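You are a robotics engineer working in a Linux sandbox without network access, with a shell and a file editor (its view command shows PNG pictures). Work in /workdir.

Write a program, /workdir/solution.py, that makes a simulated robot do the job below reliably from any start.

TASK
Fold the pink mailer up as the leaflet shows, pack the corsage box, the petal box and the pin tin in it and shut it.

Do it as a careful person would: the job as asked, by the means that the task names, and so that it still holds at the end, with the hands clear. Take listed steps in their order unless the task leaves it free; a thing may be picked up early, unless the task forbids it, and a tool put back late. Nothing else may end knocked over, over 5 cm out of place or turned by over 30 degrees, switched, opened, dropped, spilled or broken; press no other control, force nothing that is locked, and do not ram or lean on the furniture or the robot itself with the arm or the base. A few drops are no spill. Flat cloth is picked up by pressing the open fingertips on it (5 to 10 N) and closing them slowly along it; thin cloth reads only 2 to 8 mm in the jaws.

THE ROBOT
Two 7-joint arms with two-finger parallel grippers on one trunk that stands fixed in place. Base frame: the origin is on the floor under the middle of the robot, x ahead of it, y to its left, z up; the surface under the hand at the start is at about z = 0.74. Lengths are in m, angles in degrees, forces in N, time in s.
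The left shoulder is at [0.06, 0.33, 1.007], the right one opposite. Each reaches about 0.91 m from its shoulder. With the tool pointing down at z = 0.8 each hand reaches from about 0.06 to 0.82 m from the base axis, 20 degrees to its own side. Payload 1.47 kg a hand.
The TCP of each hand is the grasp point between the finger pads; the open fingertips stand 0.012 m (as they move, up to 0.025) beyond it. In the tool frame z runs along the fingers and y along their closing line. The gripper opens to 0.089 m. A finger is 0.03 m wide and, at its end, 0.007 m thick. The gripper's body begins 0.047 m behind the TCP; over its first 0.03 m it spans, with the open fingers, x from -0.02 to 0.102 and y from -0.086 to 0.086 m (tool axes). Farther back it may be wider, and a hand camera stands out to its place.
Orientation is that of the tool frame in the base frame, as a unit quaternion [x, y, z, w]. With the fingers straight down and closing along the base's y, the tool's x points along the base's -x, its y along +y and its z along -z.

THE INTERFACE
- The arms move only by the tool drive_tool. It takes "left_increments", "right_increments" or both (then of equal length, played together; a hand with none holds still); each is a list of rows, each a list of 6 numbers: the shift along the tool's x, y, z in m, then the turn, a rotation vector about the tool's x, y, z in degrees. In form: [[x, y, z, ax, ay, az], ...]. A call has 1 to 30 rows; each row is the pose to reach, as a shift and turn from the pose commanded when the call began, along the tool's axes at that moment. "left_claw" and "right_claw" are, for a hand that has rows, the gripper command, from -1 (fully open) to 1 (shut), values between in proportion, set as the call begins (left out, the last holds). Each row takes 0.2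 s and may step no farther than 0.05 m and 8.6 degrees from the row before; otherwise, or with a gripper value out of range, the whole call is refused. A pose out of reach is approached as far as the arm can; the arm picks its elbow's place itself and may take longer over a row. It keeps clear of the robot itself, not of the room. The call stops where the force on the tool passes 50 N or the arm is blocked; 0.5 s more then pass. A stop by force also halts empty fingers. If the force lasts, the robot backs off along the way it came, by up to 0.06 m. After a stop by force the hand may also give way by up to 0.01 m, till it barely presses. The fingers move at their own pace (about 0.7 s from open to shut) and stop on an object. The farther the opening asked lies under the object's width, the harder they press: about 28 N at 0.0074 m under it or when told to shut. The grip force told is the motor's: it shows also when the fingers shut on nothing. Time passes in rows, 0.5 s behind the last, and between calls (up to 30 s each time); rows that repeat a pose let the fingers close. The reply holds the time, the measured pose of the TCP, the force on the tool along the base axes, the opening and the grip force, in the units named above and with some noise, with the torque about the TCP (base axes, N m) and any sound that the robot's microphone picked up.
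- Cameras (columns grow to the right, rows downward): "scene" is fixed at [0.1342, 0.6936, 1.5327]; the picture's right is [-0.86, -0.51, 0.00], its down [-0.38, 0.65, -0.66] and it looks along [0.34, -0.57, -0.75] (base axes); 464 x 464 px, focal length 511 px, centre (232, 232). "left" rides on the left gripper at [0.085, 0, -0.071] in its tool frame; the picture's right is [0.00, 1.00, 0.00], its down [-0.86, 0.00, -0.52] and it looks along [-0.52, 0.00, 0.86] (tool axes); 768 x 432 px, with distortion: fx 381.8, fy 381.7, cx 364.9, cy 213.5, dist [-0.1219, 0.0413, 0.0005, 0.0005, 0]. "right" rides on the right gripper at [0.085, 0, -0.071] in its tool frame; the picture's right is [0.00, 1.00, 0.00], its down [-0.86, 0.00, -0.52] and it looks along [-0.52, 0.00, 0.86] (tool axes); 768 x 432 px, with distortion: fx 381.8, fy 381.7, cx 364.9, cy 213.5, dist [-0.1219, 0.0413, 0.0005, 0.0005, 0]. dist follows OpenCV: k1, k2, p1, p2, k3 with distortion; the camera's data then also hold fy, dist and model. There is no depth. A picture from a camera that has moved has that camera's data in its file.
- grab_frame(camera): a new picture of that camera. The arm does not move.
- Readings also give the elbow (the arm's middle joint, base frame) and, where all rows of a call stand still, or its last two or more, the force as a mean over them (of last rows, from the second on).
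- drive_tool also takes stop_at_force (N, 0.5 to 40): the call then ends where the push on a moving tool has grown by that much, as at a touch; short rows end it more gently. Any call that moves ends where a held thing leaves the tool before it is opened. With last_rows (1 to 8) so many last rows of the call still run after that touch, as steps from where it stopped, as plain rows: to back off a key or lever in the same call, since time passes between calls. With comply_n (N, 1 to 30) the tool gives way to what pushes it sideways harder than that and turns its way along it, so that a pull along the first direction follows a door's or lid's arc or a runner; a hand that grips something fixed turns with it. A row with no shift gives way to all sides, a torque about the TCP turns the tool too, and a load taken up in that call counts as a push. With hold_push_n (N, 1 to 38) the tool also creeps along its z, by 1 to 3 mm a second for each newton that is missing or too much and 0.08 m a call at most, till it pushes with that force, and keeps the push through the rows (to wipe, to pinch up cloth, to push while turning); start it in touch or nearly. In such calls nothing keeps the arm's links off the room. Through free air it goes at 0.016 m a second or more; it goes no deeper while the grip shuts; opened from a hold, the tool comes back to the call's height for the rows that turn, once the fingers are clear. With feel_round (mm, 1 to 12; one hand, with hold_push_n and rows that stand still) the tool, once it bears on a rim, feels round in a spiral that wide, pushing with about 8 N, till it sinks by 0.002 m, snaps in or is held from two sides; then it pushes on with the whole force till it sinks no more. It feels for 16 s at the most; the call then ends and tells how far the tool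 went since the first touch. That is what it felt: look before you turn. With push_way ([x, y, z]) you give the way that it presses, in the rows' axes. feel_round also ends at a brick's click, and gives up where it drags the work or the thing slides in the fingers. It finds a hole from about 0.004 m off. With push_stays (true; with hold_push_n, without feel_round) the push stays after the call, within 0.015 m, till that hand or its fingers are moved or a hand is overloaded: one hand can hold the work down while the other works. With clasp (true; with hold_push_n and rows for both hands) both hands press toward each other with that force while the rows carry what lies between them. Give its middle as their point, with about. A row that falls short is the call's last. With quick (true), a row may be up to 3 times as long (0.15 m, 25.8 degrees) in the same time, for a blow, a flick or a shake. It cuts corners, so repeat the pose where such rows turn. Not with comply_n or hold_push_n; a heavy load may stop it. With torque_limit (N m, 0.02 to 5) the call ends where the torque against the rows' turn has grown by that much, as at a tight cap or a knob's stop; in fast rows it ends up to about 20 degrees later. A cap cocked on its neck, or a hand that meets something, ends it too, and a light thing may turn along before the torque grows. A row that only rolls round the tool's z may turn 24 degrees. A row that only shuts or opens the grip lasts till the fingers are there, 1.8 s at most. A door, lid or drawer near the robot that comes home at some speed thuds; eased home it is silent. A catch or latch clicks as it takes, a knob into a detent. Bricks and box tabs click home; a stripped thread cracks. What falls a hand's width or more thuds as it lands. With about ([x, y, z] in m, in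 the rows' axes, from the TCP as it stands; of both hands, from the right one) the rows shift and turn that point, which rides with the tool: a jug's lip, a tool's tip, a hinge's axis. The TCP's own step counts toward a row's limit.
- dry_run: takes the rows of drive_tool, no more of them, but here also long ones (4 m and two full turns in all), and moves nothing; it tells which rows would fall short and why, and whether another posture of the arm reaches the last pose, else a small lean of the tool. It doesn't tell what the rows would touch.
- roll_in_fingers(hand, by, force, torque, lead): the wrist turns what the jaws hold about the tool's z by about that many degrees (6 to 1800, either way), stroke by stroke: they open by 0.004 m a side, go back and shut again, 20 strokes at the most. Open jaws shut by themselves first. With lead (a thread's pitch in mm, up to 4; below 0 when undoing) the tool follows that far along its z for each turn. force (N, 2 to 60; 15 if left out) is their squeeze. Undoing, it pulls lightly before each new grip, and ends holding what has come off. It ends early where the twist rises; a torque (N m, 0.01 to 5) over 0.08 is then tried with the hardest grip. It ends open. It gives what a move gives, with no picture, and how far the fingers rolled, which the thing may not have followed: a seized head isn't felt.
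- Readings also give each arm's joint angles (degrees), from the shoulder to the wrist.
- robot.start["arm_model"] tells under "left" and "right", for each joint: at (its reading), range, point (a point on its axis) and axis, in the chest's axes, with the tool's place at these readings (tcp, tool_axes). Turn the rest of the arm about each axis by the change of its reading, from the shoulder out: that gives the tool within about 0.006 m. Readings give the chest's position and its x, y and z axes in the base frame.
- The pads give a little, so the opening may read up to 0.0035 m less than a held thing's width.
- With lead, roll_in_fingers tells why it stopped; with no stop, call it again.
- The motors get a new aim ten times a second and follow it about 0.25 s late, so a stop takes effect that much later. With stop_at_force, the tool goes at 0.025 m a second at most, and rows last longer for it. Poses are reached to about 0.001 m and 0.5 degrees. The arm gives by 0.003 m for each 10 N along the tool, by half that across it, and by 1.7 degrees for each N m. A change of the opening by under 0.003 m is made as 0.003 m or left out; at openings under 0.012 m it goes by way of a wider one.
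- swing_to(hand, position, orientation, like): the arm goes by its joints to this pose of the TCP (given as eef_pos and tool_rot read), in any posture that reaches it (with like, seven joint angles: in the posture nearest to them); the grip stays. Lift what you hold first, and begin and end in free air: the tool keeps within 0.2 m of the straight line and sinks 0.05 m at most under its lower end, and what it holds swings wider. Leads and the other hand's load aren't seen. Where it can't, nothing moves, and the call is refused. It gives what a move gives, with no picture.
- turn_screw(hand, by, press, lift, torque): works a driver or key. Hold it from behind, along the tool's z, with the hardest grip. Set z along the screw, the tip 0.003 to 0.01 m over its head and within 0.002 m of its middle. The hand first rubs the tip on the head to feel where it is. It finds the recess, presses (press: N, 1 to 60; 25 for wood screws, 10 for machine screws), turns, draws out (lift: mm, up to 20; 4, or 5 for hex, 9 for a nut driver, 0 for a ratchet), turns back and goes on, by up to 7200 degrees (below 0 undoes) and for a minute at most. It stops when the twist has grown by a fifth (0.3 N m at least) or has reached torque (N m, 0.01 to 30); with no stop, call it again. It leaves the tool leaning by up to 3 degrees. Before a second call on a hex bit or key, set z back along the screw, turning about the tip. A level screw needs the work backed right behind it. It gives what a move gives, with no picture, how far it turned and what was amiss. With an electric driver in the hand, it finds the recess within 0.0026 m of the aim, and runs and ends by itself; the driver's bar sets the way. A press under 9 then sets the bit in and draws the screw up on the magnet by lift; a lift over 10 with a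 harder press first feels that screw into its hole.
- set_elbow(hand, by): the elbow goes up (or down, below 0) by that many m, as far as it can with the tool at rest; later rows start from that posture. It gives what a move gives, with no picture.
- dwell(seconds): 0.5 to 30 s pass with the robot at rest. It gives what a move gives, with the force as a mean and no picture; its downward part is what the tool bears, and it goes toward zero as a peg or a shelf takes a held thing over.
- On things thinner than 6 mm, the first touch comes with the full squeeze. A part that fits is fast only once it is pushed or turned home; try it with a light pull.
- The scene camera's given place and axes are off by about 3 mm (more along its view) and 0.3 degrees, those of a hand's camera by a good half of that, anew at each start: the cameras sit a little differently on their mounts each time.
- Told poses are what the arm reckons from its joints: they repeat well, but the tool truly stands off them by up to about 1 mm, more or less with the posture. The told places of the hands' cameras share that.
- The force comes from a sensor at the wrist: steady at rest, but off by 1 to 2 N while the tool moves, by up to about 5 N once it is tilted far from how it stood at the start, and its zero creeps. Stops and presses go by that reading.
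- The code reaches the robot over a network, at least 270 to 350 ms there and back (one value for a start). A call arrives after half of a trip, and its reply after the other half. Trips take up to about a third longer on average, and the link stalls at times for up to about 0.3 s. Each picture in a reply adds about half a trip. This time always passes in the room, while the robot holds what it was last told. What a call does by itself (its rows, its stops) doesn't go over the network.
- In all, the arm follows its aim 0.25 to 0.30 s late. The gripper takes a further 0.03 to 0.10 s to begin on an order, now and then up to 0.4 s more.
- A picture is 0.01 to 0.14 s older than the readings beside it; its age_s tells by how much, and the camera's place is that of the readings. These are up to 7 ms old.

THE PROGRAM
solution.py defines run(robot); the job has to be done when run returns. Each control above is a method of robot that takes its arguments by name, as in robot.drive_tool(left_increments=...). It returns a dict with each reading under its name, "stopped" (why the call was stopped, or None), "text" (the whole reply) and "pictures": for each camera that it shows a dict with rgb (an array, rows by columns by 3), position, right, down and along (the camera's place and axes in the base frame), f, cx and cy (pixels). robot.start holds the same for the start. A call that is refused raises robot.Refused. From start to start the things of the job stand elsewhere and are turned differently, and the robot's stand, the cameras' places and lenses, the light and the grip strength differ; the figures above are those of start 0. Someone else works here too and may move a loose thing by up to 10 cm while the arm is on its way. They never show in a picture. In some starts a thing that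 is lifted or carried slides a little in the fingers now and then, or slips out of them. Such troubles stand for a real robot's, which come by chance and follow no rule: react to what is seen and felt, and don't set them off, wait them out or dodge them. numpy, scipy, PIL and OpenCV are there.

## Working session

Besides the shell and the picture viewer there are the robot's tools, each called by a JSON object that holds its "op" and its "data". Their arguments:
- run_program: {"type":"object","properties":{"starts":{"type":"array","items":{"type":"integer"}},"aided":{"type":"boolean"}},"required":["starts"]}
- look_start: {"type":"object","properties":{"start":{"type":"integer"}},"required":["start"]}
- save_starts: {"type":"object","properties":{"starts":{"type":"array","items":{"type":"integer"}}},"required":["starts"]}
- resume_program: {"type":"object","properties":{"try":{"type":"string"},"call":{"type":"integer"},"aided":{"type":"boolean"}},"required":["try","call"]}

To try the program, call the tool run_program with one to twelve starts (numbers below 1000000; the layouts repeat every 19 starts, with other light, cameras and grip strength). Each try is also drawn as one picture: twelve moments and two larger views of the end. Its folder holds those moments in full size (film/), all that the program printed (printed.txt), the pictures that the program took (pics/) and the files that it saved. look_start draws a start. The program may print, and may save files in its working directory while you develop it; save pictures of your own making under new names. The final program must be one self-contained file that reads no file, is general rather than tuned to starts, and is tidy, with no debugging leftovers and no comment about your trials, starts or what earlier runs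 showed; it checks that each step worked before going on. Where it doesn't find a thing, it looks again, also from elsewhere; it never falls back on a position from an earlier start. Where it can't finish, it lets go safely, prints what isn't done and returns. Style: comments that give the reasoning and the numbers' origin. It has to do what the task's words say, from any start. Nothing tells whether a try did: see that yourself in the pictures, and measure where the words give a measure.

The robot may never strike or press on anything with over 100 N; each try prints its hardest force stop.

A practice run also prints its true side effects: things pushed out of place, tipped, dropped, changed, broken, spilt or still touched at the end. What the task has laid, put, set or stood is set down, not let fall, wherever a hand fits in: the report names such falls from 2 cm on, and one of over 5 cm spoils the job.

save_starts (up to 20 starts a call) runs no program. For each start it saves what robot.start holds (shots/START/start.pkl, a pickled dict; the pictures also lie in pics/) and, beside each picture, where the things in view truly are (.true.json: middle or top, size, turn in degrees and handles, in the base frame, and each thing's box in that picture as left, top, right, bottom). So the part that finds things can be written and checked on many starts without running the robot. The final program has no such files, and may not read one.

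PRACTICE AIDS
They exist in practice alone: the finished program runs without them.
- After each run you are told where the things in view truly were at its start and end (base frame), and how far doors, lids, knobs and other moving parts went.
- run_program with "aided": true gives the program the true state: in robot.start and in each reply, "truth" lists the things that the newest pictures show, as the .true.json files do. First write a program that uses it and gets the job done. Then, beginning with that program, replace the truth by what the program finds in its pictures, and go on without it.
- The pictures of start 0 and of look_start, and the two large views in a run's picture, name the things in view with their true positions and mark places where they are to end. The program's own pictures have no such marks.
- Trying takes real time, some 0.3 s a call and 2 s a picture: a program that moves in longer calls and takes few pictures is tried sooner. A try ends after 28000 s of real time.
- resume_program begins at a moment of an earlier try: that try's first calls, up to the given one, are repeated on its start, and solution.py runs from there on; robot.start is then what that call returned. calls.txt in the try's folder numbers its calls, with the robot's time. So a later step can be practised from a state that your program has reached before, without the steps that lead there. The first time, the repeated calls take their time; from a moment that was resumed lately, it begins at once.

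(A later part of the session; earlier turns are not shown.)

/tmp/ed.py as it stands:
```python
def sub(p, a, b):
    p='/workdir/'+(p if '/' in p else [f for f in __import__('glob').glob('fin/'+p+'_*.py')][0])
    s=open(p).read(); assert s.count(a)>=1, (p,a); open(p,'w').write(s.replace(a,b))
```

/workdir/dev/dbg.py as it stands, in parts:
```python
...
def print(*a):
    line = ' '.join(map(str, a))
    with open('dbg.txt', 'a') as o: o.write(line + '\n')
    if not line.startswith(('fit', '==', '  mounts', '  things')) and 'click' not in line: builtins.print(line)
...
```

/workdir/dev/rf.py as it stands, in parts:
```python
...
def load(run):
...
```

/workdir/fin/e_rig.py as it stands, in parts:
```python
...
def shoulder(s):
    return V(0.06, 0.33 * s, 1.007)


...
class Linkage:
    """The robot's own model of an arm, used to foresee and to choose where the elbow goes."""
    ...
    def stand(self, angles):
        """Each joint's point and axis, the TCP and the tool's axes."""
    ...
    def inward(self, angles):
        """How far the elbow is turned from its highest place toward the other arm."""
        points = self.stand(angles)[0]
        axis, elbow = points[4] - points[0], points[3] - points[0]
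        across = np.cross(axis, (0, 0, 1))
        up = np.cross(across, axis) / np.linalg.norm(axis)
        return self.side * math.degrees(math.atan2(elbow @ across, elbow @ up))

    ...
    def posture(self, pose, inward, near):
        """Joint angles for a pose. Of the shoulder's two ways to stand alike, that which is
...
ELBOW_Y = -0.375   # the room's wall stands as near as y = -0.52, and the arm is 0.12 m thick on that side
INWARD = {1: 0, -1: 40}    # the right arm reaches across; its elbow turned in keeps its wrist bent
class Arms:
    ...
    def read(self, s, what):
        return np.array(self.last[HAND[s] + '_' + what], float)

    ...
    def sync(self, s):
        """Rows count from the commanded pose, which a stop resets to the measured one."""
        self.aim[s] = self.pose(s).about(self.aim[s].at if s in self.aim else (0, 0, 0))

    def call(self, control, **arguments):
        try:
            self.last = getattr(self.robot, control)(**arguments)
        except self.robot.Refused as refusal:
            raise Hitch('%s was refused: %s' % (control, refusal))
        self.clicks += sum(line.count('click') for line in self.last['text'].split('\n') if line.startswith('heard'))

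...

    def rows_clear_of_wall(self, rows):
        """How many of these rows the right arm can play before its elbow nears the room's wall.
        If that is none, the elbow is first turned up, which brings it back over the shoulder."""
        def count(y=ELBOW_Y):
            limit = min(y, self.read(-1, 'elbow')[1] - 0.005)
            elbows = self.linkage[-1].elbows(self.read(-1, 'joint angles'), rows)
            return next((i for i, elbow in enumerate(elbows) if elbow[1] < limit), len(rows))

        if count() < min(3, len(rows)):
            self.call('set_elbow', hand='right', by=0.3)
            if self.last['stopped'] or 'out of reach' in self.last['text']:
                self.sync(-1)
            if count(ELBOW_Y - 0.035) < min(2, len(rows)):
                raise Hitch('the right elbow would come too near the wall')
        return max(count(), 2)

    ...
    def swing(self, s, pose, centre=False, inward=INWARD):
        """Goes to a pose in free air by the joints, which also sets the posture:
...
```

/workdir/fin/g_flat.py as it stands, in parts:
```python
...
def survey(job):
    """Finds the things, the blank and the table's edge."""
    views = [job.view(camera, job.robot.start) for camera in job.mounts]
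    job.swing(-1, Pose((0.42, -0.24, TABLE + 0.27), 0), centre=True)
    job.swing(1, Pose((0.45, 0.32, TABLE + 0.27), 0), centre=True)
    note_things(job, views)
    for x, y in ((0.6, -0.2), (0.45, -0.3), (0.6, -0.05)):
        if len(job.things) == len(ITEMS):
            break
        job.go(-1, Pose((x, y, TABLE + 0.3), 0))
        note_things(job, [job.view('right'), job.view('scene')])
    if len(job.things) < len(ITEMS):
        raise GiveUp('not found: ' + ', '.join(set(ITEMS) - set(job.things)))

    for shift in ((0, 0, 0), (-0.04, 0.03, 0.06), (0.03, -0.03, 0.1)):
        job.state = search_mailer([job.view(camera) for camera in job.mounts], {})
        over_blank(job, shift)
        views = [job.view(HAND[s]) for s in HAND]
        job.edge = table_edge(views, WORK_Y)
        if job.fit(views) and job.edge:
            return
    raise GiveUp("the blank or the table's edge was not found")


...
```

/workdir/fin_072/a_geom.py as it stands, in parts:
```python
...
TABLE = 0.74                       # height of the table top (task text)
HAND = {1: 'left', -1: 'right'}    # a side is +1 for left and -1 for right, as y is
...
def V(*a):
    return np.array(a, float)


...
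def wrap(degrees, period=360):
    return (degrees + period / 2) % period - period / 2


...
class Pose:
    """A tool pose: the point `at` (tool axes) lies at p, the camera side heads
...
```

View /workdir/runs/073_start13/film.png

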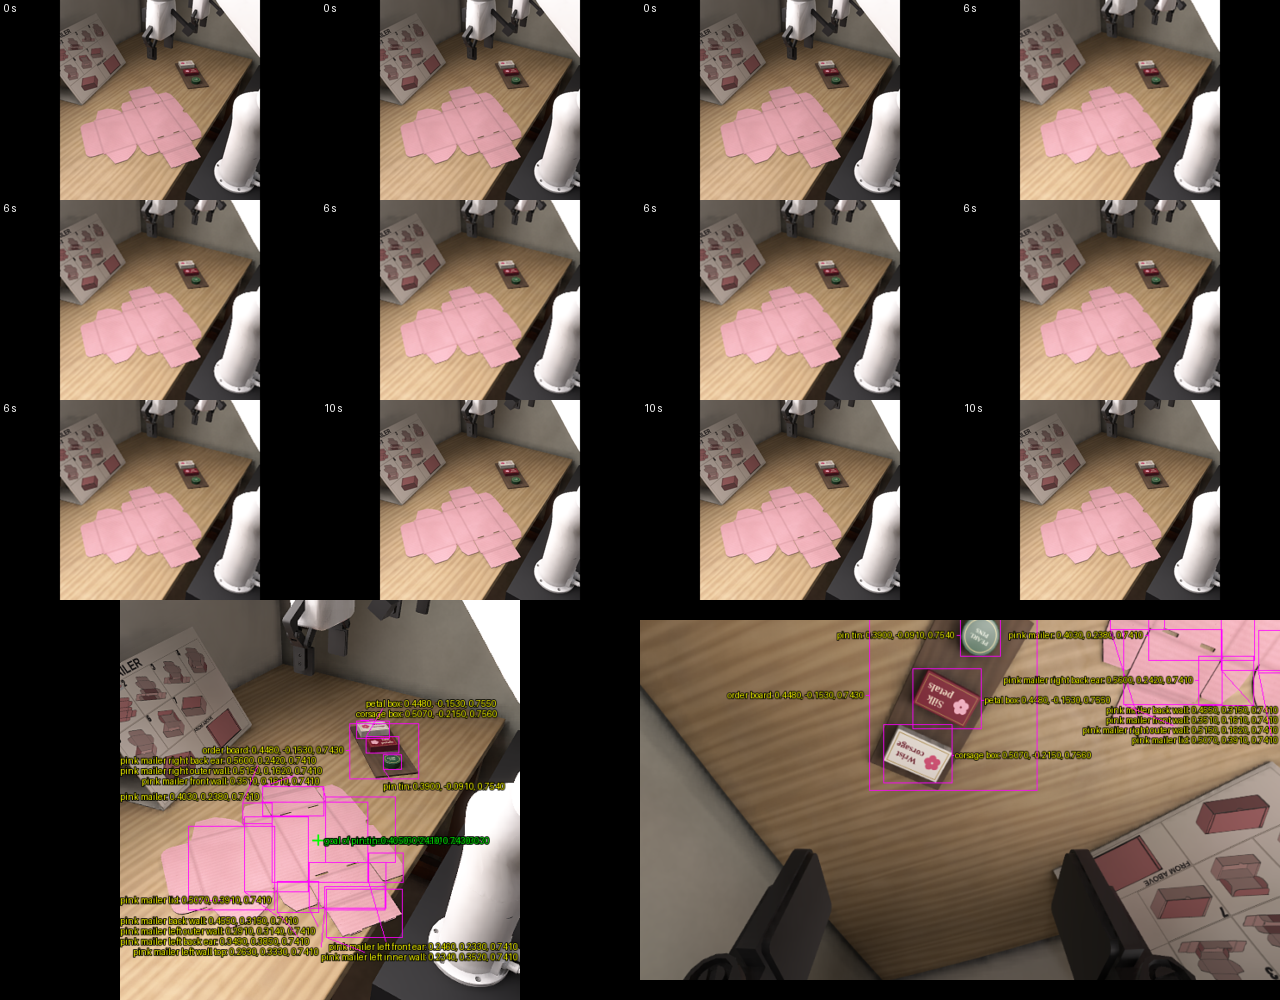

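```bash
cd /workdir; for r in 052_start13 055_start13 058_start13; do head -3 runs/$r/trace.txt | sed -E 's/\| l .*\| q/q/' | cut -c1-200; done; head -3 runs/065_start108/calls.txt; cat > /tmp/q.py <<'EOF'
import pickle,glob,numpy as np,sys
src=''.join(open(f).read() for f in sorted(glob.glob('/workdir/fin/*.py')))
exec(src)
np.set_printoptions(precision=3,suppress=True,linewidth=200)
for n in (13,6,8,10,14,7):
    st=pickle.load(open(f'/workdir/shots/{n}/start.pkl','rb'))
    s,P=-1,Pose((0.42, -0.24, TABLE + 0.27), 0)
    L=Linkage(st['arm_model'][HAND[s]],s); q=np.array(st[HAND[s]+'_joint angles'])
    e=L.posture(P,INWARD[s],0)
    print(n, 'inward %.0f'%L.inward(q))
    W=[L.stand(a) for a in np.linspace(q,e,11)]
    print('  elbow',np.array([w[0][3,1] for w in W]))
    print('  axis y',np.array([w[1][3,1] for w in W]))
print(L.model)
EOF
python /tmp/q.py
```

```text
#1 t=4 swing:785 q [53, -34, -30, 128, -17, 83, -150] [125, 41, -126, 128, 32, 80, -15] ey-168 SWING_TO
#2 t=8 swing:785 q [3, -17, -1, 127, 0, 70, 2] [125, 41, -126, 128, 32, 80, -15] ey-168 SWING_TO
#6 t=14 over_blank:996 q [1, -9, -4, 128, -1, 61, -3] [90, 51, -73, 76, 48, 86, 22] ey-92
#1 t=4 swing:789 q [53, -34, -30, 128, -17, 83, -150] [125, 41, -126, 128, 32, 80, -15] ey-168 SWING_TO
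#2 t=8 swing:789 q [3, -17, -1, 127, 0, 70, 2] [125, 41, -126, 128, 32, 80, -16] ey-167 SWING_TO
#6 t=13 over_blank:1000 q [1, -9, -4, 128, -1, 61, -3] [90, 51, -73, 76, 48, 86, 22] ey-92
#1 t=4 swing:797 q [53, -34, -30, 128, -17, 83, -150] [125, 41, -126, 128, 32, 80, -15] ey-168 SWING_TO
#2 t=8 swing:797 q [3, -17, -1, 127, 0, 70, 2] [125, 41, -126, 128, 32, 80, -16] ey-167 SWING_TO
#6 t=13 over_blank:1012 q [1, -9, -4, 128, -1, 61, -3] [90, 51, -72, 76, 48, 86, 22] ey-93
1 3.9 s swing_to
2 8.1 s swing_to
3 8.5 s grab_frame
13 inward -20
  elbow [-0.409 -0.414 -0.412 -0.401 -0.382 -0.356 -0.323 -0.286 -0.248 -0.211 -0.178]
  axis y [0.803 0.834 0.868 0.904 0.937 0.964 0.978 0.974 0.953 0.913 0.86 ]
6 inward -5
  elbow [-0.344 -0.351 -0.352 -0.347 -0.336 -0.318 -0.295 -0.268 -0.238 -0.208 -0.178]
  axis y [0.866 0.891 0.914 0.936 0.955 0.968 0.973 0.965 0.944 0.909 0.86 ]
8 inward -0
  elbow [-0.298 -0.309 -0.315 -0.314 -0.308 -0.296 -0.278 -0.257 -0.232 -0.205 -0.178]
  axis y [0.827 0.86  0.889 0.915 0.937 0.952 0.958 0.953 0.936 0.905 0.86 ]
10 inward -5
  elbow [-0.345 -0.352 -0.353 -0.348 -0.336 -0.319 -0.296 -0.268 -0.238 -0.208 -0.178]
  axis y [0.864 0.889 0.913 0.935 0.954 0.968 0.972 0.965 0.944 0.909 0.86 ]
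14 inward -1
  elbow [-0.323 -0.328 -0.329 -0.324 -0.313 -0.298 -0.278 -0.256 -0.23  -0.204 -0.178]
  axis y [0.87  0.895 0.918 0.937 0.953 0.963 0.964 0.956 0.936 0.904 0.86 ]
7 inward -21
  elbow [-0.41  -0.415 -0.412 -0.401 -0.382 -0.355 -0.322 -0.286 -0.247 -0.21  -0.178]
  axis y [0.789 0.823 0.86  0.898 0.933 0.961 0.975 0.973 0.952 0.912 0.86 ]
{'at': array([  83.08,  -21.3 ,  -50.44,  120.08,  -16.9 ,   74.52, -140.77]), 'range': array([[-175.,  175.],
       [-116.,  118.],
       [-175.,  175.],
       [  -3.,  181.],
       [-175.,  175.],
       [ -95.,  178.],
       [-175.,  175.]]), 'point': array([[ 0.06 , -0.33 ,  0.   ],
       [ 0.06 , -0.33 ,  0.   ],
       [ 0.047, -0.436,  0.273],
       [ 0.091, -0.41 ,  0.285],
       [ 0.376, -0.205,  0.265],
       [ 0.376, -0.205,  0.265],
       [ 0.435, -0.157,  0.168]]), 'axis': array([[ 0.   ,  0.   ,  1.   ],
       [-0.993,  0.12 ,  0.   ],
       [-0.044, -0.36 ,  0.932],
       [-0.546,  0.79 ,  0.28 ],
       [ 0.746,  0.61 , -0.267],
       [-0.633,  0.774, -0.   ],
       [ 0.   , -0.   , -1.   ]]), 'slides': array([0., 0., 0., 0., 0., 0., 0.]), 'tcp': array([ 0.435, -0.157,  0.018]), 'tool_axes': array([[-1.   , -0.001, -0.   ],
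       [-0.001,  1.   , -0.   ],
       [ 0.   , -0.   , -1.   ]])}
```

```bash
cd /workdir; cat > /tmp/p.py <<'EOF'
exec(open('/tmp/ed.py').read())
sub('e', '''    def rows_clear_of_wall(self, rows):
        """How many of these rows the right arm can play before its elbow nears the room's wall.
        If that is none, the elbow is first turned up, which brings it back over the shoulder."""
''', '''    def draw_elbow_in(self):
        """Turning the right elbow up brings it back over the shoulder, away from the room's wall."""
        self.call('set_elbow', hand='right', by=0.3)
        if self.last['stopped'] or 'out of reach' in self.last['text']:
            self.sync(-1)

    def rows_clear_of_wall(self, rows):
        """How many of these rows the right arm can play before its elbow nears the room's wall."""
''')
sub('e', '''            self.call('set_elbow', hand='right', by=0.3)
            if self.last['stopped'] or 'out of reach' in self.last['text']:
                self.sync(-1)
            if count(''', '''            self.draw_elbow_in()
            if count(''')
sub('g', '''    job.swing(-1, Pose((0.42, -0.24, TABLE + 0.27), 0), centre=True)
''', '''    if job.read(-1, 'elbow')[1] < ELBOW_Y + 0.02:      # a swing begins with up to 0.02 m outward
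        job.draw_elbow_in()
    job.swing(-1, Pose((0.42, -0.24, TABLE + 0.27), 0), centre=True)
''')
EOF
python /tmp/p.py; python mk.py stop=calibrate; cat mk.py | head -30
```

```text
1949 lines
#!/usr/bin/env python
"""mk.py final | mk.py [stop=name,..] [resume=RUN:CALL:stage,stage]"""
import sys,glob,pickle
s=''.join(open(f).read() for f in sorted(glob.glob('/workdir/fin/*.py')))
o=dict(a.split('=') for a in sys.argv[1:] if '=' in a)
if 'final' not in sys.argv:
    s+=open('/workdir/dev/dbg.py').read()+'STOP_AT = %r\n'%(o.get('stop','').split(','),)
    R=None
    if 'resume' in o:
        r,c,st=o['resume'].split(':'); R=(int(c),pickle.load(open(f'/workdir/runs/{r}/log.pkl','rb'))['jobs'][int(c)],st.split(','))
    s+='RESUME = %r\n'%(R,)
compile(s,'solution.py','exec'); open('/workdir/solution.py','w').write(s); print(len(s.split('\n')),'lines')
```

{"op": "run_program", "data": {"starts": [13,12,0], "aided": true}}

```text
start 13: the program ran to its end; ended at 23 s after 13 calls; force stops 0; side effects: none; picture: runs/074_start13/film.png
truly, at the start (base frame, m): pink mailer middle [0.403, 0.238, 0.741], turned -34.0 degrees; corsage box middle [0.507, -0.215, 0.756], turned -137.0 degrees; pink mailer inside top [0.405, 0.241, 0.743], turned -34.0 degrees; petal box middle [0.448, -0.153, 0.755], turned -137.0 degrees; pin tin middle [0.39, -0.091, 0.754], turned -137.0 degrees; order board middle [0.448, -0.153, 0.743], turned -137.0 degrees; pink mailer back wall middle [0.455, 0.315, 0.741], turned to -0.0 degrees (shut 90.0, open 0.0); pink mailer front wall middle [0.351, 0.161, 0.741], turned to 0.0 degrees (shut 90.0, open 0.0); pink mailer left outer wall middle [0.291, 0.314, 0.741], turned to 0.0 degrees (shut 90.0, open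 0.0); pink mailer left back ear middle [0.349, 0.385, 0.741], turned to 0.0 degrees (shut 90.0, open 0.0); pink mailer left front ear middle [0.246, 0.233, 0.741], turned to -0.0 degrees (shut 90.0, open 0.0); pink mailer left wall top middle [0.263, 0.333, 0.741], turned to 0.0 degrees (shut 90.0, open 0.0); pink mailer right outer wall middle [0.515, 0.162, 0.741], turned to 0.0 degrees (shut 90.0, open 0.0); pink mailer right front ear middle [0.457, 0.09, 0.741], turned to -0.0 degrees (shut 90.0, open 0.0); pink mailer right back ear middle [0.56, 0.242, 0.741], turned to 0.0 degrees (shut 90.0, open 0.0); pink mailer left inner wall middle [0.234, 0.352, 0.741], turned to 0.0 degrees (shut 90.0, open 0.0)
truly, at the end (base frame, m): pink mailer middle [0.403, 0.238, 0.741], turned -34.0 degrees; corsage box middle [0.507, -0.215, 0.756], turned -137.0 degrees; pink mailer inside top [0.405, 0.241, 0.743], turned -34.0 degrees; petal box middle [0.448, -0.153, 0.755], turned -137.0 degrees; pin tin middle [0.39, -0.091, 0.754], turned -137.0 degrees; pink mailer right front ear middle [0.457, 0.09, 0.741], turned to -0.0 degrees (shut 90.0, open 0.0); pink mailer lid middle [0.507, 0.391, 0.741], turned to 0.0 degrees (shut 90.0, open 0.0); pink mailer back wall middle [0.455, 0.315, 0.741], turned to -0.0 degrees (shut 90.0, open 0.0); pink mailer right outer wall middle [0.515, 0.162, 0.741], turned to 0.0 degrees (shut 90.0, open 0.0); pink mailer right wall top middle [0.544, 0.143, 0.741], turned to 0.0 degrees (shut 90.0, open 0.0); pink mailer right inner wall middle [0.572, 0.123, 0.741], turned to 0.0 degrees (shut 90.0, open 0.0); pink mailer left lid wing middle [0.412, 0.456, 0.741], turned to 0.0 degrees (shut 90.0, open 0.0); pink mailer right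 lid wing middle [0.603, 0.327, 0.741], turned to 0.0 degrees (shut 90.0, open 0.0); pink mailer front wall middle [0.351, 0.161, 0.741], turned to 0.0 degrees (shut 90.0, open 0.0); pink mailer left back ear middle [0.349, 0.385, 0.741], turned to 0.0 degrees (shut 90.0, open 0.0); pink mailer tuck flap middle [0.556, 0.463, 0.741], turned to -0.0 degrees (shut 90.0, open 0.0)
truly, parts that move: pink mailer back wall turns from 90 (shut) to 0 (open) degrees: -0 at the start, -0 to -0 on the way, -0 at the end; pink mailer front wall turns from 90 (shut) to 0 (open) degrees: 0 at the start, 0 to 0 on the way, 0 at the end; pink mailer left outer wall turns from 90 (shut) to 0 (open) degrees: 0 at the start, 0 to 0 on the way, 0 at the end; pink mailer left back ear turns from 90 (shut) to 0 (open) degrees: 0 at the start, 0 to 0 on the way, 0 at the end; pink mailer left front ear turns from 90 (shut) to 0 (open) degrees: -0 at the start, -0 to -0 on the way, -0 at the end; pink mailer left wall top turns from 90 (shut) to 0 (open) degrees: 0 at the start, 0 to 0 on the way, 0 at the end; pink mailer right outer wall turns from 90 (shut) to 0 (open) degrees: 0 at the start, 0 to 0 on the way, 0 at the end; pink mailer right front ear turns from 90 (shut) to 0 (open) degrees: -0 at the start, -0 to -0 on the way, -0 at the end
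  #1 draw_elbow_in: right hand out of reach, approached as far as the arm can: row 1
Stopped: stop for the test. Not done: folding the mailer, packing, shutting the mailer.

start 12: the program ran to its end; ended at 24 s after 13 calls; force stops 0; side effects: none; picture: runs/074_start12/film.png
truly, at the start (base frame, m): pink mailer middle [0.388, 0.128, 0.741], turned -61.0 degrees; corsage box middle [0.395, -0.389, 0.756], turned -170.0 degrees; pink mailer inside top [0.391, 0.13, 0.743], turned -61.0 degrees; petal box middle [0.38, -0.306, 0.755], turned -170.0 degrees; pin tin middle [0.365, -0.222, 0.754], turned -170.0 degrees; pink mailer right outer wall middle [0.453, 0.01, 0.741], turned to 0.0 degrees (shut 90.0, open 0.0); pink mailer right back ear middle [0.53, 0.061, 0.741], turned to 0.0 degrees (shut 90.0, open 0.0); pink mailer back wall middle [0.469, 0.173, 0.741], turned to -0.0 degrees (shut 90.0, open 0.0); pink mailer right wall top middle [0.47, -0.02, 0.741], turned to 0.0 degrees (shut 90.0, open 0.0); pink mailer right inner wall middle [0.487, -0.05, 0.741], turned to 0.0 degrees (shut 90.0, open 0.0); pink mailer right front ear middle [0.37, -0.028, 0.741], turned to -0.0 degrees (shut 90.0, open 0.0); pink mailer front wall middle [0.307, 0.083, 0.741], turned to 0.0 degrees (shut 90.0, open 0.0); pink mailer right lid wing middle [0.606, 0.117, 0.741], turned to 0.0 degrees (shut 90.0, open 0.0); pink mailer lid middle [0.549, 0.218, 0.741], turned to -0.0 degrees (shut 90.0, open 0.0); order board middle [0.38, -0.306, 0.743], turned -170.0 degrees; pink mailer left back ear middle [0.406, 0.284, 0.741], turned to 0.0 degrees (shut 90.0, open 0.0)
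truly, at the end (base frame, m): pink mailer middle [0.388, 0.128, 0.741], turned -61.0 degrees; corsage box middle [0.395, -0.389, 0.756], turned -170.0 degrees; pink mailer inside top [0.391, 0.13, 0.743], turned -61.0 degrees; petal box middle [0.38, -0.306, 0.755], turned -170.0 degrees; pin tin middle [0.365, -0.222, 0.754], turned -170.0 degrees; pink mailer right outer wall middle [0.453, 0.01, 0.741], turned to 0.0 degrees (shut 90.0, open 0.0); pink mailer right wall top middle [0.47, -0.02, 0.741], turned to 0.0 degrees (shut 90.0, open 0.0); pink mailer right inner wall middle [0.487, -0.05, 0.741], turned to 0.0 degrees (shut 90.0, open 0.0); pink mailer left back ear middle [0.406, 0.284, 0.741], turned to 0.0 degrees (shut 90.0, open 0.0); pink mailer back wall middle [0.469, 0.173, 0.741], turned to -0.0 degrees (shut 90.0, open 0.0); pink mailer left lid wing middle [0.493, 0.319, 0.741], turned to 0.0 degrees (shut 90.0, open 0.0); pink mailer right back ear middle [0.53, 0.061, 0.741], turned to 0.0 degrees (shut 90.0, open 0.0); pink mailer lid middle [0.549, 0.218, 0.741], turned to -0.0 degrees (shut 90.0, open 0.0); pink mailer right front ear middle [0.37, -0.028, 0.741], turned to -0.0 degrees (shut 90.0, open 0.0); pink mailer left outer wall middle [0.322, 0.246, 0.741], turned to 0.0 degrees (shut 90.0, open 0.0); pink mailer tuck flap middle [0.625, 0.261, 0.741], turned to -0.0 degrees (shut 90.0, open 0.0)
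truly, parts that move: pink mailer right outer wall turns from 90 (shut) to 0 (open) degrees: 0 at the start, 0 to 0 on the way, 0 at the end; pink mailer right back ear turns from 90 (shut) to 0 (open) degrees: 0 at the start, 0 to 0 on the way, 0 at the end; pink mailer back wall turns from 90 (shut) to 0 (open) degrees: -0 at the start, -0 to -0 on the way, -0 at the end; pink mailer right wall top turns from 90 (shut) to 0 (open) degrees: 0 at the start, 0 to 0 on the way, 0 at the end; pink mailer right inner wall turns from 90 (shut) to 0 (open) degrees: 0 at the start, 0 to 0 on the way, 0 at the end; pink mailer right front ear turns from 90 (shut) to 0 (open) degrees: -0 at the start, -0 to -0 on the way, -0 at the end; pink mailer front wall turns from 90 (shut) to 0 (open) degrees: 0 at the start, 0 to 0 on the way, 0 at the end; pink mailer right lid wing turns from 90 (shut) to 0 (open) degrees: 0 at the start, 0 to 0 on the way, 0 at the end
  #1 draw_elbow_in: right hand out of reach, approached as far as the arm can: row 1
Stopped: stop for the test. Not done: folding the mailer, packing, shutting the mailer.

start 0: the program ran to its end; ended at 24 s after 13 calls; force stops 0; side effects: none; picture: runs/074_start0/film.png
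truly, at the start (base frame, m): pink mailer middle [0.419, 0.2, 0.741], turned -79.0 degrees; corsage box middle [0.517, -0.177, 0.756], turned -90.0 degrees; pink mailer inside top [0.423, 0.201, 0.743], turned -79.0 degrees; petal box middle [0.432, -0.177, 0.755], turned -90.0 degrees; pin tin middle [0.347, -0.177, 0.754], turned -90.0 degrees; order board middle [0.432, -0.177, 0.743], turned -90.0 degrees; pink mailer front wall middle [0.328, 0.183, 0.741], turned to 0.0 degrees (shut 90.0, open 0.0); pink mailer back wall middle [0.511, 0.217, 0.741], turned to -0.0 degrees (shut 90.0, open 0.0); pink mailer left outer wall middle [0.394, 0.333, 0.741], turned to 0.0 degrees (shut 90.0, open 0.0); pink mailer left front ear middle [0.306, 0.309, 0.741], turned to -0.0 degrees (shut 90.0, open 0.0); pink mailer right outer wall middle [0.444, 0.067, 0.741], turned to 0.0 degrees (shut 90.0, open 0.0); pink mailer left back ear middle [0.486, 0.342, 0.741], turned to 0.0 degrees (shut 90.0, open 0.0); pink mailer left wall top middle [0.388, 0.367, 0.741], turned to 0.0 degrees (shut 90.0, open 0.0); pink mailer right front ear middle [0.352, 0.058, 0.741], turned to -0.0 degrees (shut 90.0, open 0.0); pink mailer right back ear middle [0.533, 0.092, 0.741], turned to 0.0 degrees (shut 90.0, open 0.0); pink mailer right wall top middle [0.45, 0.033, 0.741], turned to 0.0 degrees (shut 90.0, open 0.0)
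truly, at the end (base frame, m): pink mailer middle [0.419, 0.2, 0.741], turned -79.0 degrees; corsage box middle [0.517, -0.177, 0.756], turned -90.0 degrees; pink mailer inside top [0.423, 0.201, 0.743], turned -79.0 degrees; petal box middle [0.432, -0.177, 0.755], turned -90.0 degrees; pin tin middle [0.347, -0.177, 0.754], turned -90.0 degrees; pink mailer right back ear middle [0.533, 0.092, 0.741], turned to 0.0 degrees (shut 90.0, open 0.0); pink mailer left back ear middle [0.486, 0.342, 0.741], turned to 0.0 degrees (shut 90.0, open 0.0); pink mailer right outer wall middle [0.444, 0.067, 0.741], turned to 0.0 degrees (shut 90.0, open 0.0); pink mailer right wall top middle [0.45, 0.033, 0.741], turned to 0.0 degrees (shut 90.0, open 0.0); pink mailer right inner wall middle [0.456, -0.001, 0.741], turned to 0.0 degrees (shut 90.0, open 0.0); pink mailer left lid wing middle [0.58, 0.347, 0.741], turned to 0.0 degrees (shut 90.0, open 0.0); pink mailer left outer wall middle [0.394, 0.333, 0.741], turned to 0.0 degrees (shut 90.0, open 0.0); pink mailer back wall middle [0.511, 0.217, 0.741], turned to -0.0 degrees (shut 90.0, open 0.0); pink mailer left wall top middle [0.388, 0.367, 0.741], turned to 0.0 degrees (shut 90.0, open 0.0); pink mailer right lid wing middle [0.622, 0.12, 0.741], turned to 0.0 degrees (shut 90.0, open 0.0); pink mailer lid middle [0.6, 0.234, 0.741], turned to 0.0 degrees (shut 90.0, open 0.0)
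truly, parts that move: pink mailer front wall turns from 90 (shut) to 0 (open) degrees: 0 at the start, 0 to 0 on the way, 0 at the end; pink mailer back wall turns from 90 (shut) to 0 (open) degrees: -0 at the start, -0 to -0 on the way, -0 at the end; pink mailer left outer wall turns from 90 (shut) to 0 (open) degrees: 0 at the start, 0 to 0 on the way, 0 at the end; pink mailer left front ear turns from 90 (shut) to 0 (open) degrees: -0 at the start, -0 to -0 on the way, -0 at the end; pink mailer right outer wall turns from 90 (shut) to 0 (open) degrees: 0 at the start, 0 to 0 on the way, 0 at the end; pink mailer left back ear turns from 90 (shut) to 0 (open) degrees: 0 at the start, 0 to 0 on the way, 0 at the end; pink mailer left wall top turns from 90 (shut) to 0 (open) degrees: 0 at the start, 0 to 0 on the way, 0 at the end; pink mailer right front ear turns from 90 (shut) to 0 (open) degrees: -0 at the start, -0 to -0 on the way, -0 at the end
  #1 draw_elbow_in: right hand out of reach, approached as far as the arm can: row 1
Stopped: stop for the test. Not done: folding the mailer, packing, shutting the mailer.
```

```bash
cd /workdir; for r in 074_start13 074_start12 074_start0; do head -3 runs/$r/trace.txt | sed -E 's/\| l .*\| r/r/' | cut -c1-220; done; for r in 105 102 4 6 8 14; do echo == $r; grep -c "" runs/073_start$r/trace.txt; grep -E "tuck_flap|lower_lid" runs/073_start$r/trace.txt | wc -l; grep -oE "ey-[0-9]+" runs/073_start$r/trace.txt | sort -t- -k2 -n | tail -1; grep -E "^==|skill" runs/073_start$r/dbg.txt | sed -E 's/ +/ /g' | awk '{printf "%s ", $0}' | sed 's/== //g' | cut -c1-600; echo; done
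```

```text
#1 t=1 draw_elbow_in:737 r [-311, -248, 259] F[0, 0, 0] w88.8 |  | q [53, -34, -30, 128, -17, 83, -150] [74, -18, -44, 124, -13, 69, -144] ey-391 SET_ELBOW
   >> right hand out of reach, approached as far as the arm can: row 1
#2 t=5 swing:825 r [-387, -282, 270] F[0, 0, 0] w88.8 |  | q [53, -34, -30, 128, -17, 83, -150] [-55, -40, 54, 128, 32, 80, -15] ey-171 SWING_TO
#1 t=2 draw_elbow_in:737 r [-204, -341, 329] F[0, 0, 0] w88.9 |  | q [28, -2, 4, 113, 0, 69, -148] [26, -32, -11, 129, -6, 82, -163] ey-388 SET_ELBOW
   >> right hand out of reach, approached as far as the arm can: row 1
#2 t=6 swing:825 r [-151, -337, 270] F[0, 0, 0] w88.9 |  | q [28, -2, 4, 113, 0, 69, -148] [-54, -40, 53, 128, 32, 80, -14] ey-173 SWING_TO
#1 t=2 draw_elbow_in:737 r [82, -454, 252] F[0, 0, 1] w88.8 |  | q [38, -22, -16, 124, -6, 78, -156] [-23, 14, 38, 98, -9, 70, -163] ey-344 SET_ELBOW
   >> right hand out of reach, approached as far as the arm can: row 1
#2 t=6 swing:825 r [-83, -432, 270] F[0, 0, 0] w88.8 |  | q [38, -22, -16, 124, -6, 78, -156] [-54, -39, 53, 128, 31, 80, -14] ey-174 SWING_TO
== 105
299
12
ey-349
survey #0 t=0 calibrate #8 t=13 lift_front #38 t=64 crease_front(np.float64(0.0215),) #53 t=104 fold_back(np.float64(0.073),) #69 t=140 fold_ears(1,) #112 t=222 fold_ears(-1,) #135 t=267 raise_side(-1,) #158 t=315 raise_side(1,) #167 t=336 square_back(1,) #185 t=370 roll_side(1,) #192 t=385 roll_side(-1,) #211 t=431 pack('corsage box',) #241 t=498 pack('petal box',) #257 t=530 pack('petal box',) #276 t=561 hunt('petal box',) #277 t=565 pack('pin tin',) #300 t=607 fold_lid_parts #316 t=643 shut_lid #354 t=723 tuck_flap #354 t=723 

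== 102
269
12
ey-316
survey #0 t=0 calibrate #8 t=12 lift_front #25 t=34 crease_front(np.float64(0.0215),) #40 t=74 fold_back(np.float64(0.073),) #55 t=107 fold_ears(1,) #98 t=182 fold_ears(-1,) #121 t=225 raise_side(-1,) #144 t=270 raise_side(1,) #153 t=290 square_back(1,) #171 t=322 roll_side(1,) #178 t=336 roll_side(-1,) #194 t=376 pack('corsage box',) #223 t=436 pack('petal box',) #239 t=467 pack('pin tin',) #255 t=500 fold_lid_parts #271 t=531 shut_lid #311 t=610 tuck_flap #311 t=610 

== 4
290
12
ey-279
survey #0 t=0 calibrate #11 t=16 lift_front #42 t=74 crease_front(np.float64(0.0215),) #57 t=113 fold_back(np.float64(0.073),) #73 t=147 fold_ears(1,) #126 t=235 fold_ears(-1,) #149 t=279 raise_side(-1,) #172 t=325 raise_side(1,) #181 t=346 square_back(1,) #199 t=378 roll_side(1,) #206 t=392 roll_side(-1,) #224 t=432 pack('corsage box',) #254 t=496 pack('petal box',) #270 t=529 pack('pin tin',) #286 t=566 fold_lid_parts #302 t=600 shut_lid #340 t=676 tuck_flap #340 t=676 

== 6
293
12
ey-272
survey #0 t=0 calibrate #8 t=14 lift_front #33 t=59 crease_front(np.float64(0.0215),) #48 t=99 fold_back(np.float64(0.073),) #62 t=133 fold_ears(1,) #105 t=212 fold_ears(-1,) #140 t=278 raise_side(-1,) #161 t=318 raise_side(1,) #170 t=339 square_back(1,) #188 t=372 roll_side(1,) #195 t=388 roll_side(-1,) #212 t=430 pack('corsage box',) #242 t=496 pack('petal box',) #258 t=528 pack('petal box',) #274 t=564 pack('pin tin',) #289 t=590 fold_lid_parts #305 t=623 shut_lid #343 t=699 tuck_flap #343 t=699 

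== 8
293
12
ey-269
survey #0 t=0 calibrate #8 t=13 lift_front #32 t=53 crease_front(np.float64(0.0215),) #47 t=95 fold_back(np.float64(0.073),) #66 t=133 fold_ears(1,) #119 t=221 fold_ears(-1,) #154 t=285 raise_side(-1,) #175 t=325 raise_side(1,) #184 t=345 square_back(1,) #202 t=380 roll_side(1,) #209 t=394 roll_side(-1,) #227 t=436 pack('corsage box',) #256 t=500 pack('petal box',) #272 t=532 pack('pin tin',) #288 t=568 fold_lid_parts #304 t=602 shut_lid #342 t=679 tuck_flap #342 t=679 

== 14
283
12
ey-280
survey #0 t=0 calibrate #8 t=12 lift_front #32 t=49 crease_front(np.float64(0.0215),) #47 t=88 fold_back(np.float64(0.073),) #63 t=122 fold_ears(1,) #116 t=208 fold_ears(-1,) #139 t=251 raise_side(-1,) #162 t=296 raise_side(1,) #171 t=317 square_back(1,) #189 t=352 roll_side(1,) #196 t=366 roll_side(-1,) #214 t=406 pack('corsage box',) #243 t=468 pack('petal box',) #259 t=497 pack('pin tin',) #275 t=527 fold_lid_parts #291 t=559 shut_lid #329 t=632 tuck_flap #329 t=632 
```

```bash
cd /workdir; cat > /tmp/q.py <<'EOF'
import pickle,glob,numpy as np,sys
src=''.join(open(f).read() for f in sorted(glob.glob('/workdir/fin/*.py')))
exec(src)
np.set_printoptions(precision=3,suppress=True,linewidth=200)
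for n in range(19):
    st=pickle.load(open(f'/workdir/shots/{n}/start.pkl','rb'))
    s,P=-1,Pose((0.42, -0.24, TABLE + 0.27), 0)
    L=Linkage(st['arm_model'][HAND[s]],s); q=np.array(st[HAND[s]+'_joint angles'])
    def out(a,b):
        W=[L.stand(x) for x in np.linspace(a,b,21)]
        y=np.array([w[0][3,1]-0.12*abs(w[1][3,1]) for w in W]); return '%.3f/%.3f'%(y[0],y.min())
    c=L.posture(P,INWARD[s],0); e=L.posture(P,INWARD[s],q)
    o=np.r_[wrap(c[:3]*(1,-1,1)+V(180,0,180)),c[3:]]
    print(n,'centre',out(q,c),'other',out(q,o),'near is centre',abs(e-c).max()<1,'other->centre',out(o,c))
EOF
python /tmp/q.py
```

```text
0 centre -0.529/-0.529 other -0.529/-0.529 near is centre True other->centre -0.281/-0.463
1 centre -0.578/-0.582 other -0.578/-0.578 near is centre False other->centre -0.282/-0.463
2 centre -0.557/-0.559 other -0.557/-0.557 near is centre False other->centre -0.281/-0.463
3 centre -0.582/-0.582 other -0.582/-0.582 near is centre True other->centre -0.282/-0.463
4 centre -0.420/-0.431 other -0.420/-0.420 near is centre True other->centre -0.282/-0.463
5 centre -0.525/-0.531 other -0.525/-0.525 near is centre False other->centre -0.281/-0.463
6 centre -0.448/-0.462 other -0.448/-0.448 near is centre True other->centre -0.282/-0.463
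7 centre -0.504/-0.515 other -0.504/-0.504 near is centre False other->centre -0.281/-0.463
8 centre -0.398/-0.424 other -0.398/-0.398 near is centre True other->centre -0.282/-0.463
9 centre -0.520/-0.527 other -0.520/-0.520 near is centre False other->centre -0.281/-0.463
10 centre -0.449/-0.463 other -0.449/-0.449 near is centre True other->centre -0.282/-0.463
11 centre -0.585/-0.585 other -0.585/-0.585 near is centre False other->centre -0.282/-0.463
12 centre -0.595/-0.595 other -0.595/-0.595 near is centre True other->centre -0.282/-0.463
13 centre -0.505/-0.516 other -0.505/-0.505 near is centre False other->centre -0.282/-0.463
14 centre -0.428/-0.439 other -0.428/-0.428 near is centre True other->centre -0.281/-0.463
15 centre -0.436/-0.448 other -0.436/-0.436 near is centre True other->centre -0.281/-0.463
16 centre -0.587/-0.587 other -0.587/-0.587 near is centre False other->centre -0.281/-0.463
17 centre -0.343/-0.343 other -0.343/-0.460 near is centre True other->centre -0.282/-0.463
18 centre -0.543/-0.543 other -0.543/-0.543 near is centre True other->centre -0.282/-0.463
```

```bash
cd /workdir; grep -n "centre" fin/*.py dev/dbg.py; for r in runs/058_start*; do echo -n "$(basename $r): "; head -1 $r/trace.txt | sed -E 's/.*\| q \[[^]]*\] \[([^]]*)\].*/\1/' | cut -d, -f1-3 | tr '\n' ' '; done; echo; for r in runs/073_start*; do echo -n "$(basename $r): "; sed -nE 's/.*\| q \[[^]]*\] \[[-0-9]+, (-?)[0-9]+.*/\1x/p' $r/trace.txt | uniq -c | awk '{printf "%s%s ", $1, $2}'; echo; done
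```

```text
fin/e_rig.py:225:    def swing(self, s, pose, centre=False, inward=INWARD):
fin/e_rig.py:228:        like = self.linkage[s].posture(pose, inward[s], 0 if centre else self.read(s, 'joint angles'))
fin/g_flat.py:26:    job.swing(-1, Pose((0.42, -0.24, TABLE + 0.27), 0), centre=True)
fin/g_flat.py:27:    job.swing(1, Pose((0.45, 0.32, TABLE + 0.27), 0), centre=True)
dev/dbg.py:22:                if k == 'pink mailer': self.T.update(x=t['centre'][0], y=t['centre'][1], psi=wrap(t['yaw'] + 90), tilt=t['tilt'])
dev/dbg.py:24:                elif k in ITEMS: self.T[k] = (*t['centre'], t['yaw'], t['tilt'])
058_start13: 125, 41, -126 058_start17: -54, -40, 53 058_start3: -55, -40, 54 058_start6: -55, -40, 54 
073_start102: 11-x 11x 160-x 7x 2-x 1x 3-x 6x 1-x 10x 55-x 
073_start105: 20-x 11x 153-x 1x 111-x 
073_start13: 5-x 
073_start14: 16-x 11x 254-x 
073_start4: 22-x 11x 255-x 
073_start6: 17-x 11x 263-x 
073_start8: 16-x 11x 264-x 
```

```bash
cd /workdir; cat > /tmp/q.py <<'EOF'
import pickle,glob,numpy as np,sys
exec(''.join(open(f).read() for f in sorted(glob.glob('/workdir/fin/*.py'))))
for n in range(19):
    st=pickle.load(open(f'/workdir/shots/{n}/start.pkl','rb'))
    s,P=1,Pose((0.45, 0.32, TABLE + 0.27), 0)
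    L=Linkage(st['arm_model'][HAND[s]],s); q=np.array(st[HAND[s]+'_joint angles'])
    c=L.posture(P,INWARD[s],0); e=L.posture(P,INWARD[s],q)
    print(n,abs(e-c).max()<1,end='; ')
EOF
python /tmp/q.py; cat > /tmp/p.py <<'EOF'
exec(open('/tmp/ed.py').read())
sub('e', '''    def draw_elbow_in(self):
        """Turning the right elbow up brings it back over the shoulder, away from the room's wall."""
        self.call('set_elbow', hand='right', by=0.3)
        if self.last['stopped'] or 'out of reach' in self.last['text']:
            self.sync(-1)

    def rows_clear_of_wall(self, rows):
        """How many of these rows the right arm can play before its elbow nears the room's wall."""
''', '''    def rows_clear_of_wall(self, rows):
        """How many of these rows the right arm can play before its elbow nears the room's wall.
        If that is none, the elbow is first turned up, which brings it back over the shoulder."""
''')
sub('e', '''            self.draw_elbow_in()
''', '''            self.call('set_elbow', hand='right', by=0.3)
            if self.last['stopped'] or 'out of reach' in self.last['text']:
                self.sync(-1)
''')
sub('g', '''    if job.read(-1, 'elbow')[1] < ELBOW_Y + 0.02:      # a swing begins with up to 0.02 m outward
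        job.draw_elbow_in()
''', '')
sub('g', ", 0), centre=True)", ", 0))")
sub('e', '''    def swing(self, s, pose, centre=False, inward=INWARD):
        """Goes to a pose in free air by the joints, which also sets the posture:
        the one nearest to the present, or else to the middle of the joints' ranges."""
        like = self.linkage[s].posture(pose, inward[s], 0 if centre else self.read(s, 'joint angles'))''',
'''    def swing(self, s, pose, inward=INWARD):
        """Goes to a pose in free air by the joints, which also sets the posture."""
        like = self.linkage[s].posture(pose, inward[s], self.read(s, 'joint angles'))''')
EOF
python /tmp/p.py; python mk.py
```

```text
0 True; 1 True; 2 True; 3 True; 4 True; 5 True; 6 True; 7 True; 8 True; 9 True; 10 True; 11 True; 12 True; 13 True; 14 True; 15 True; 16 True; 17 True; 18 True; 1943 lines
```

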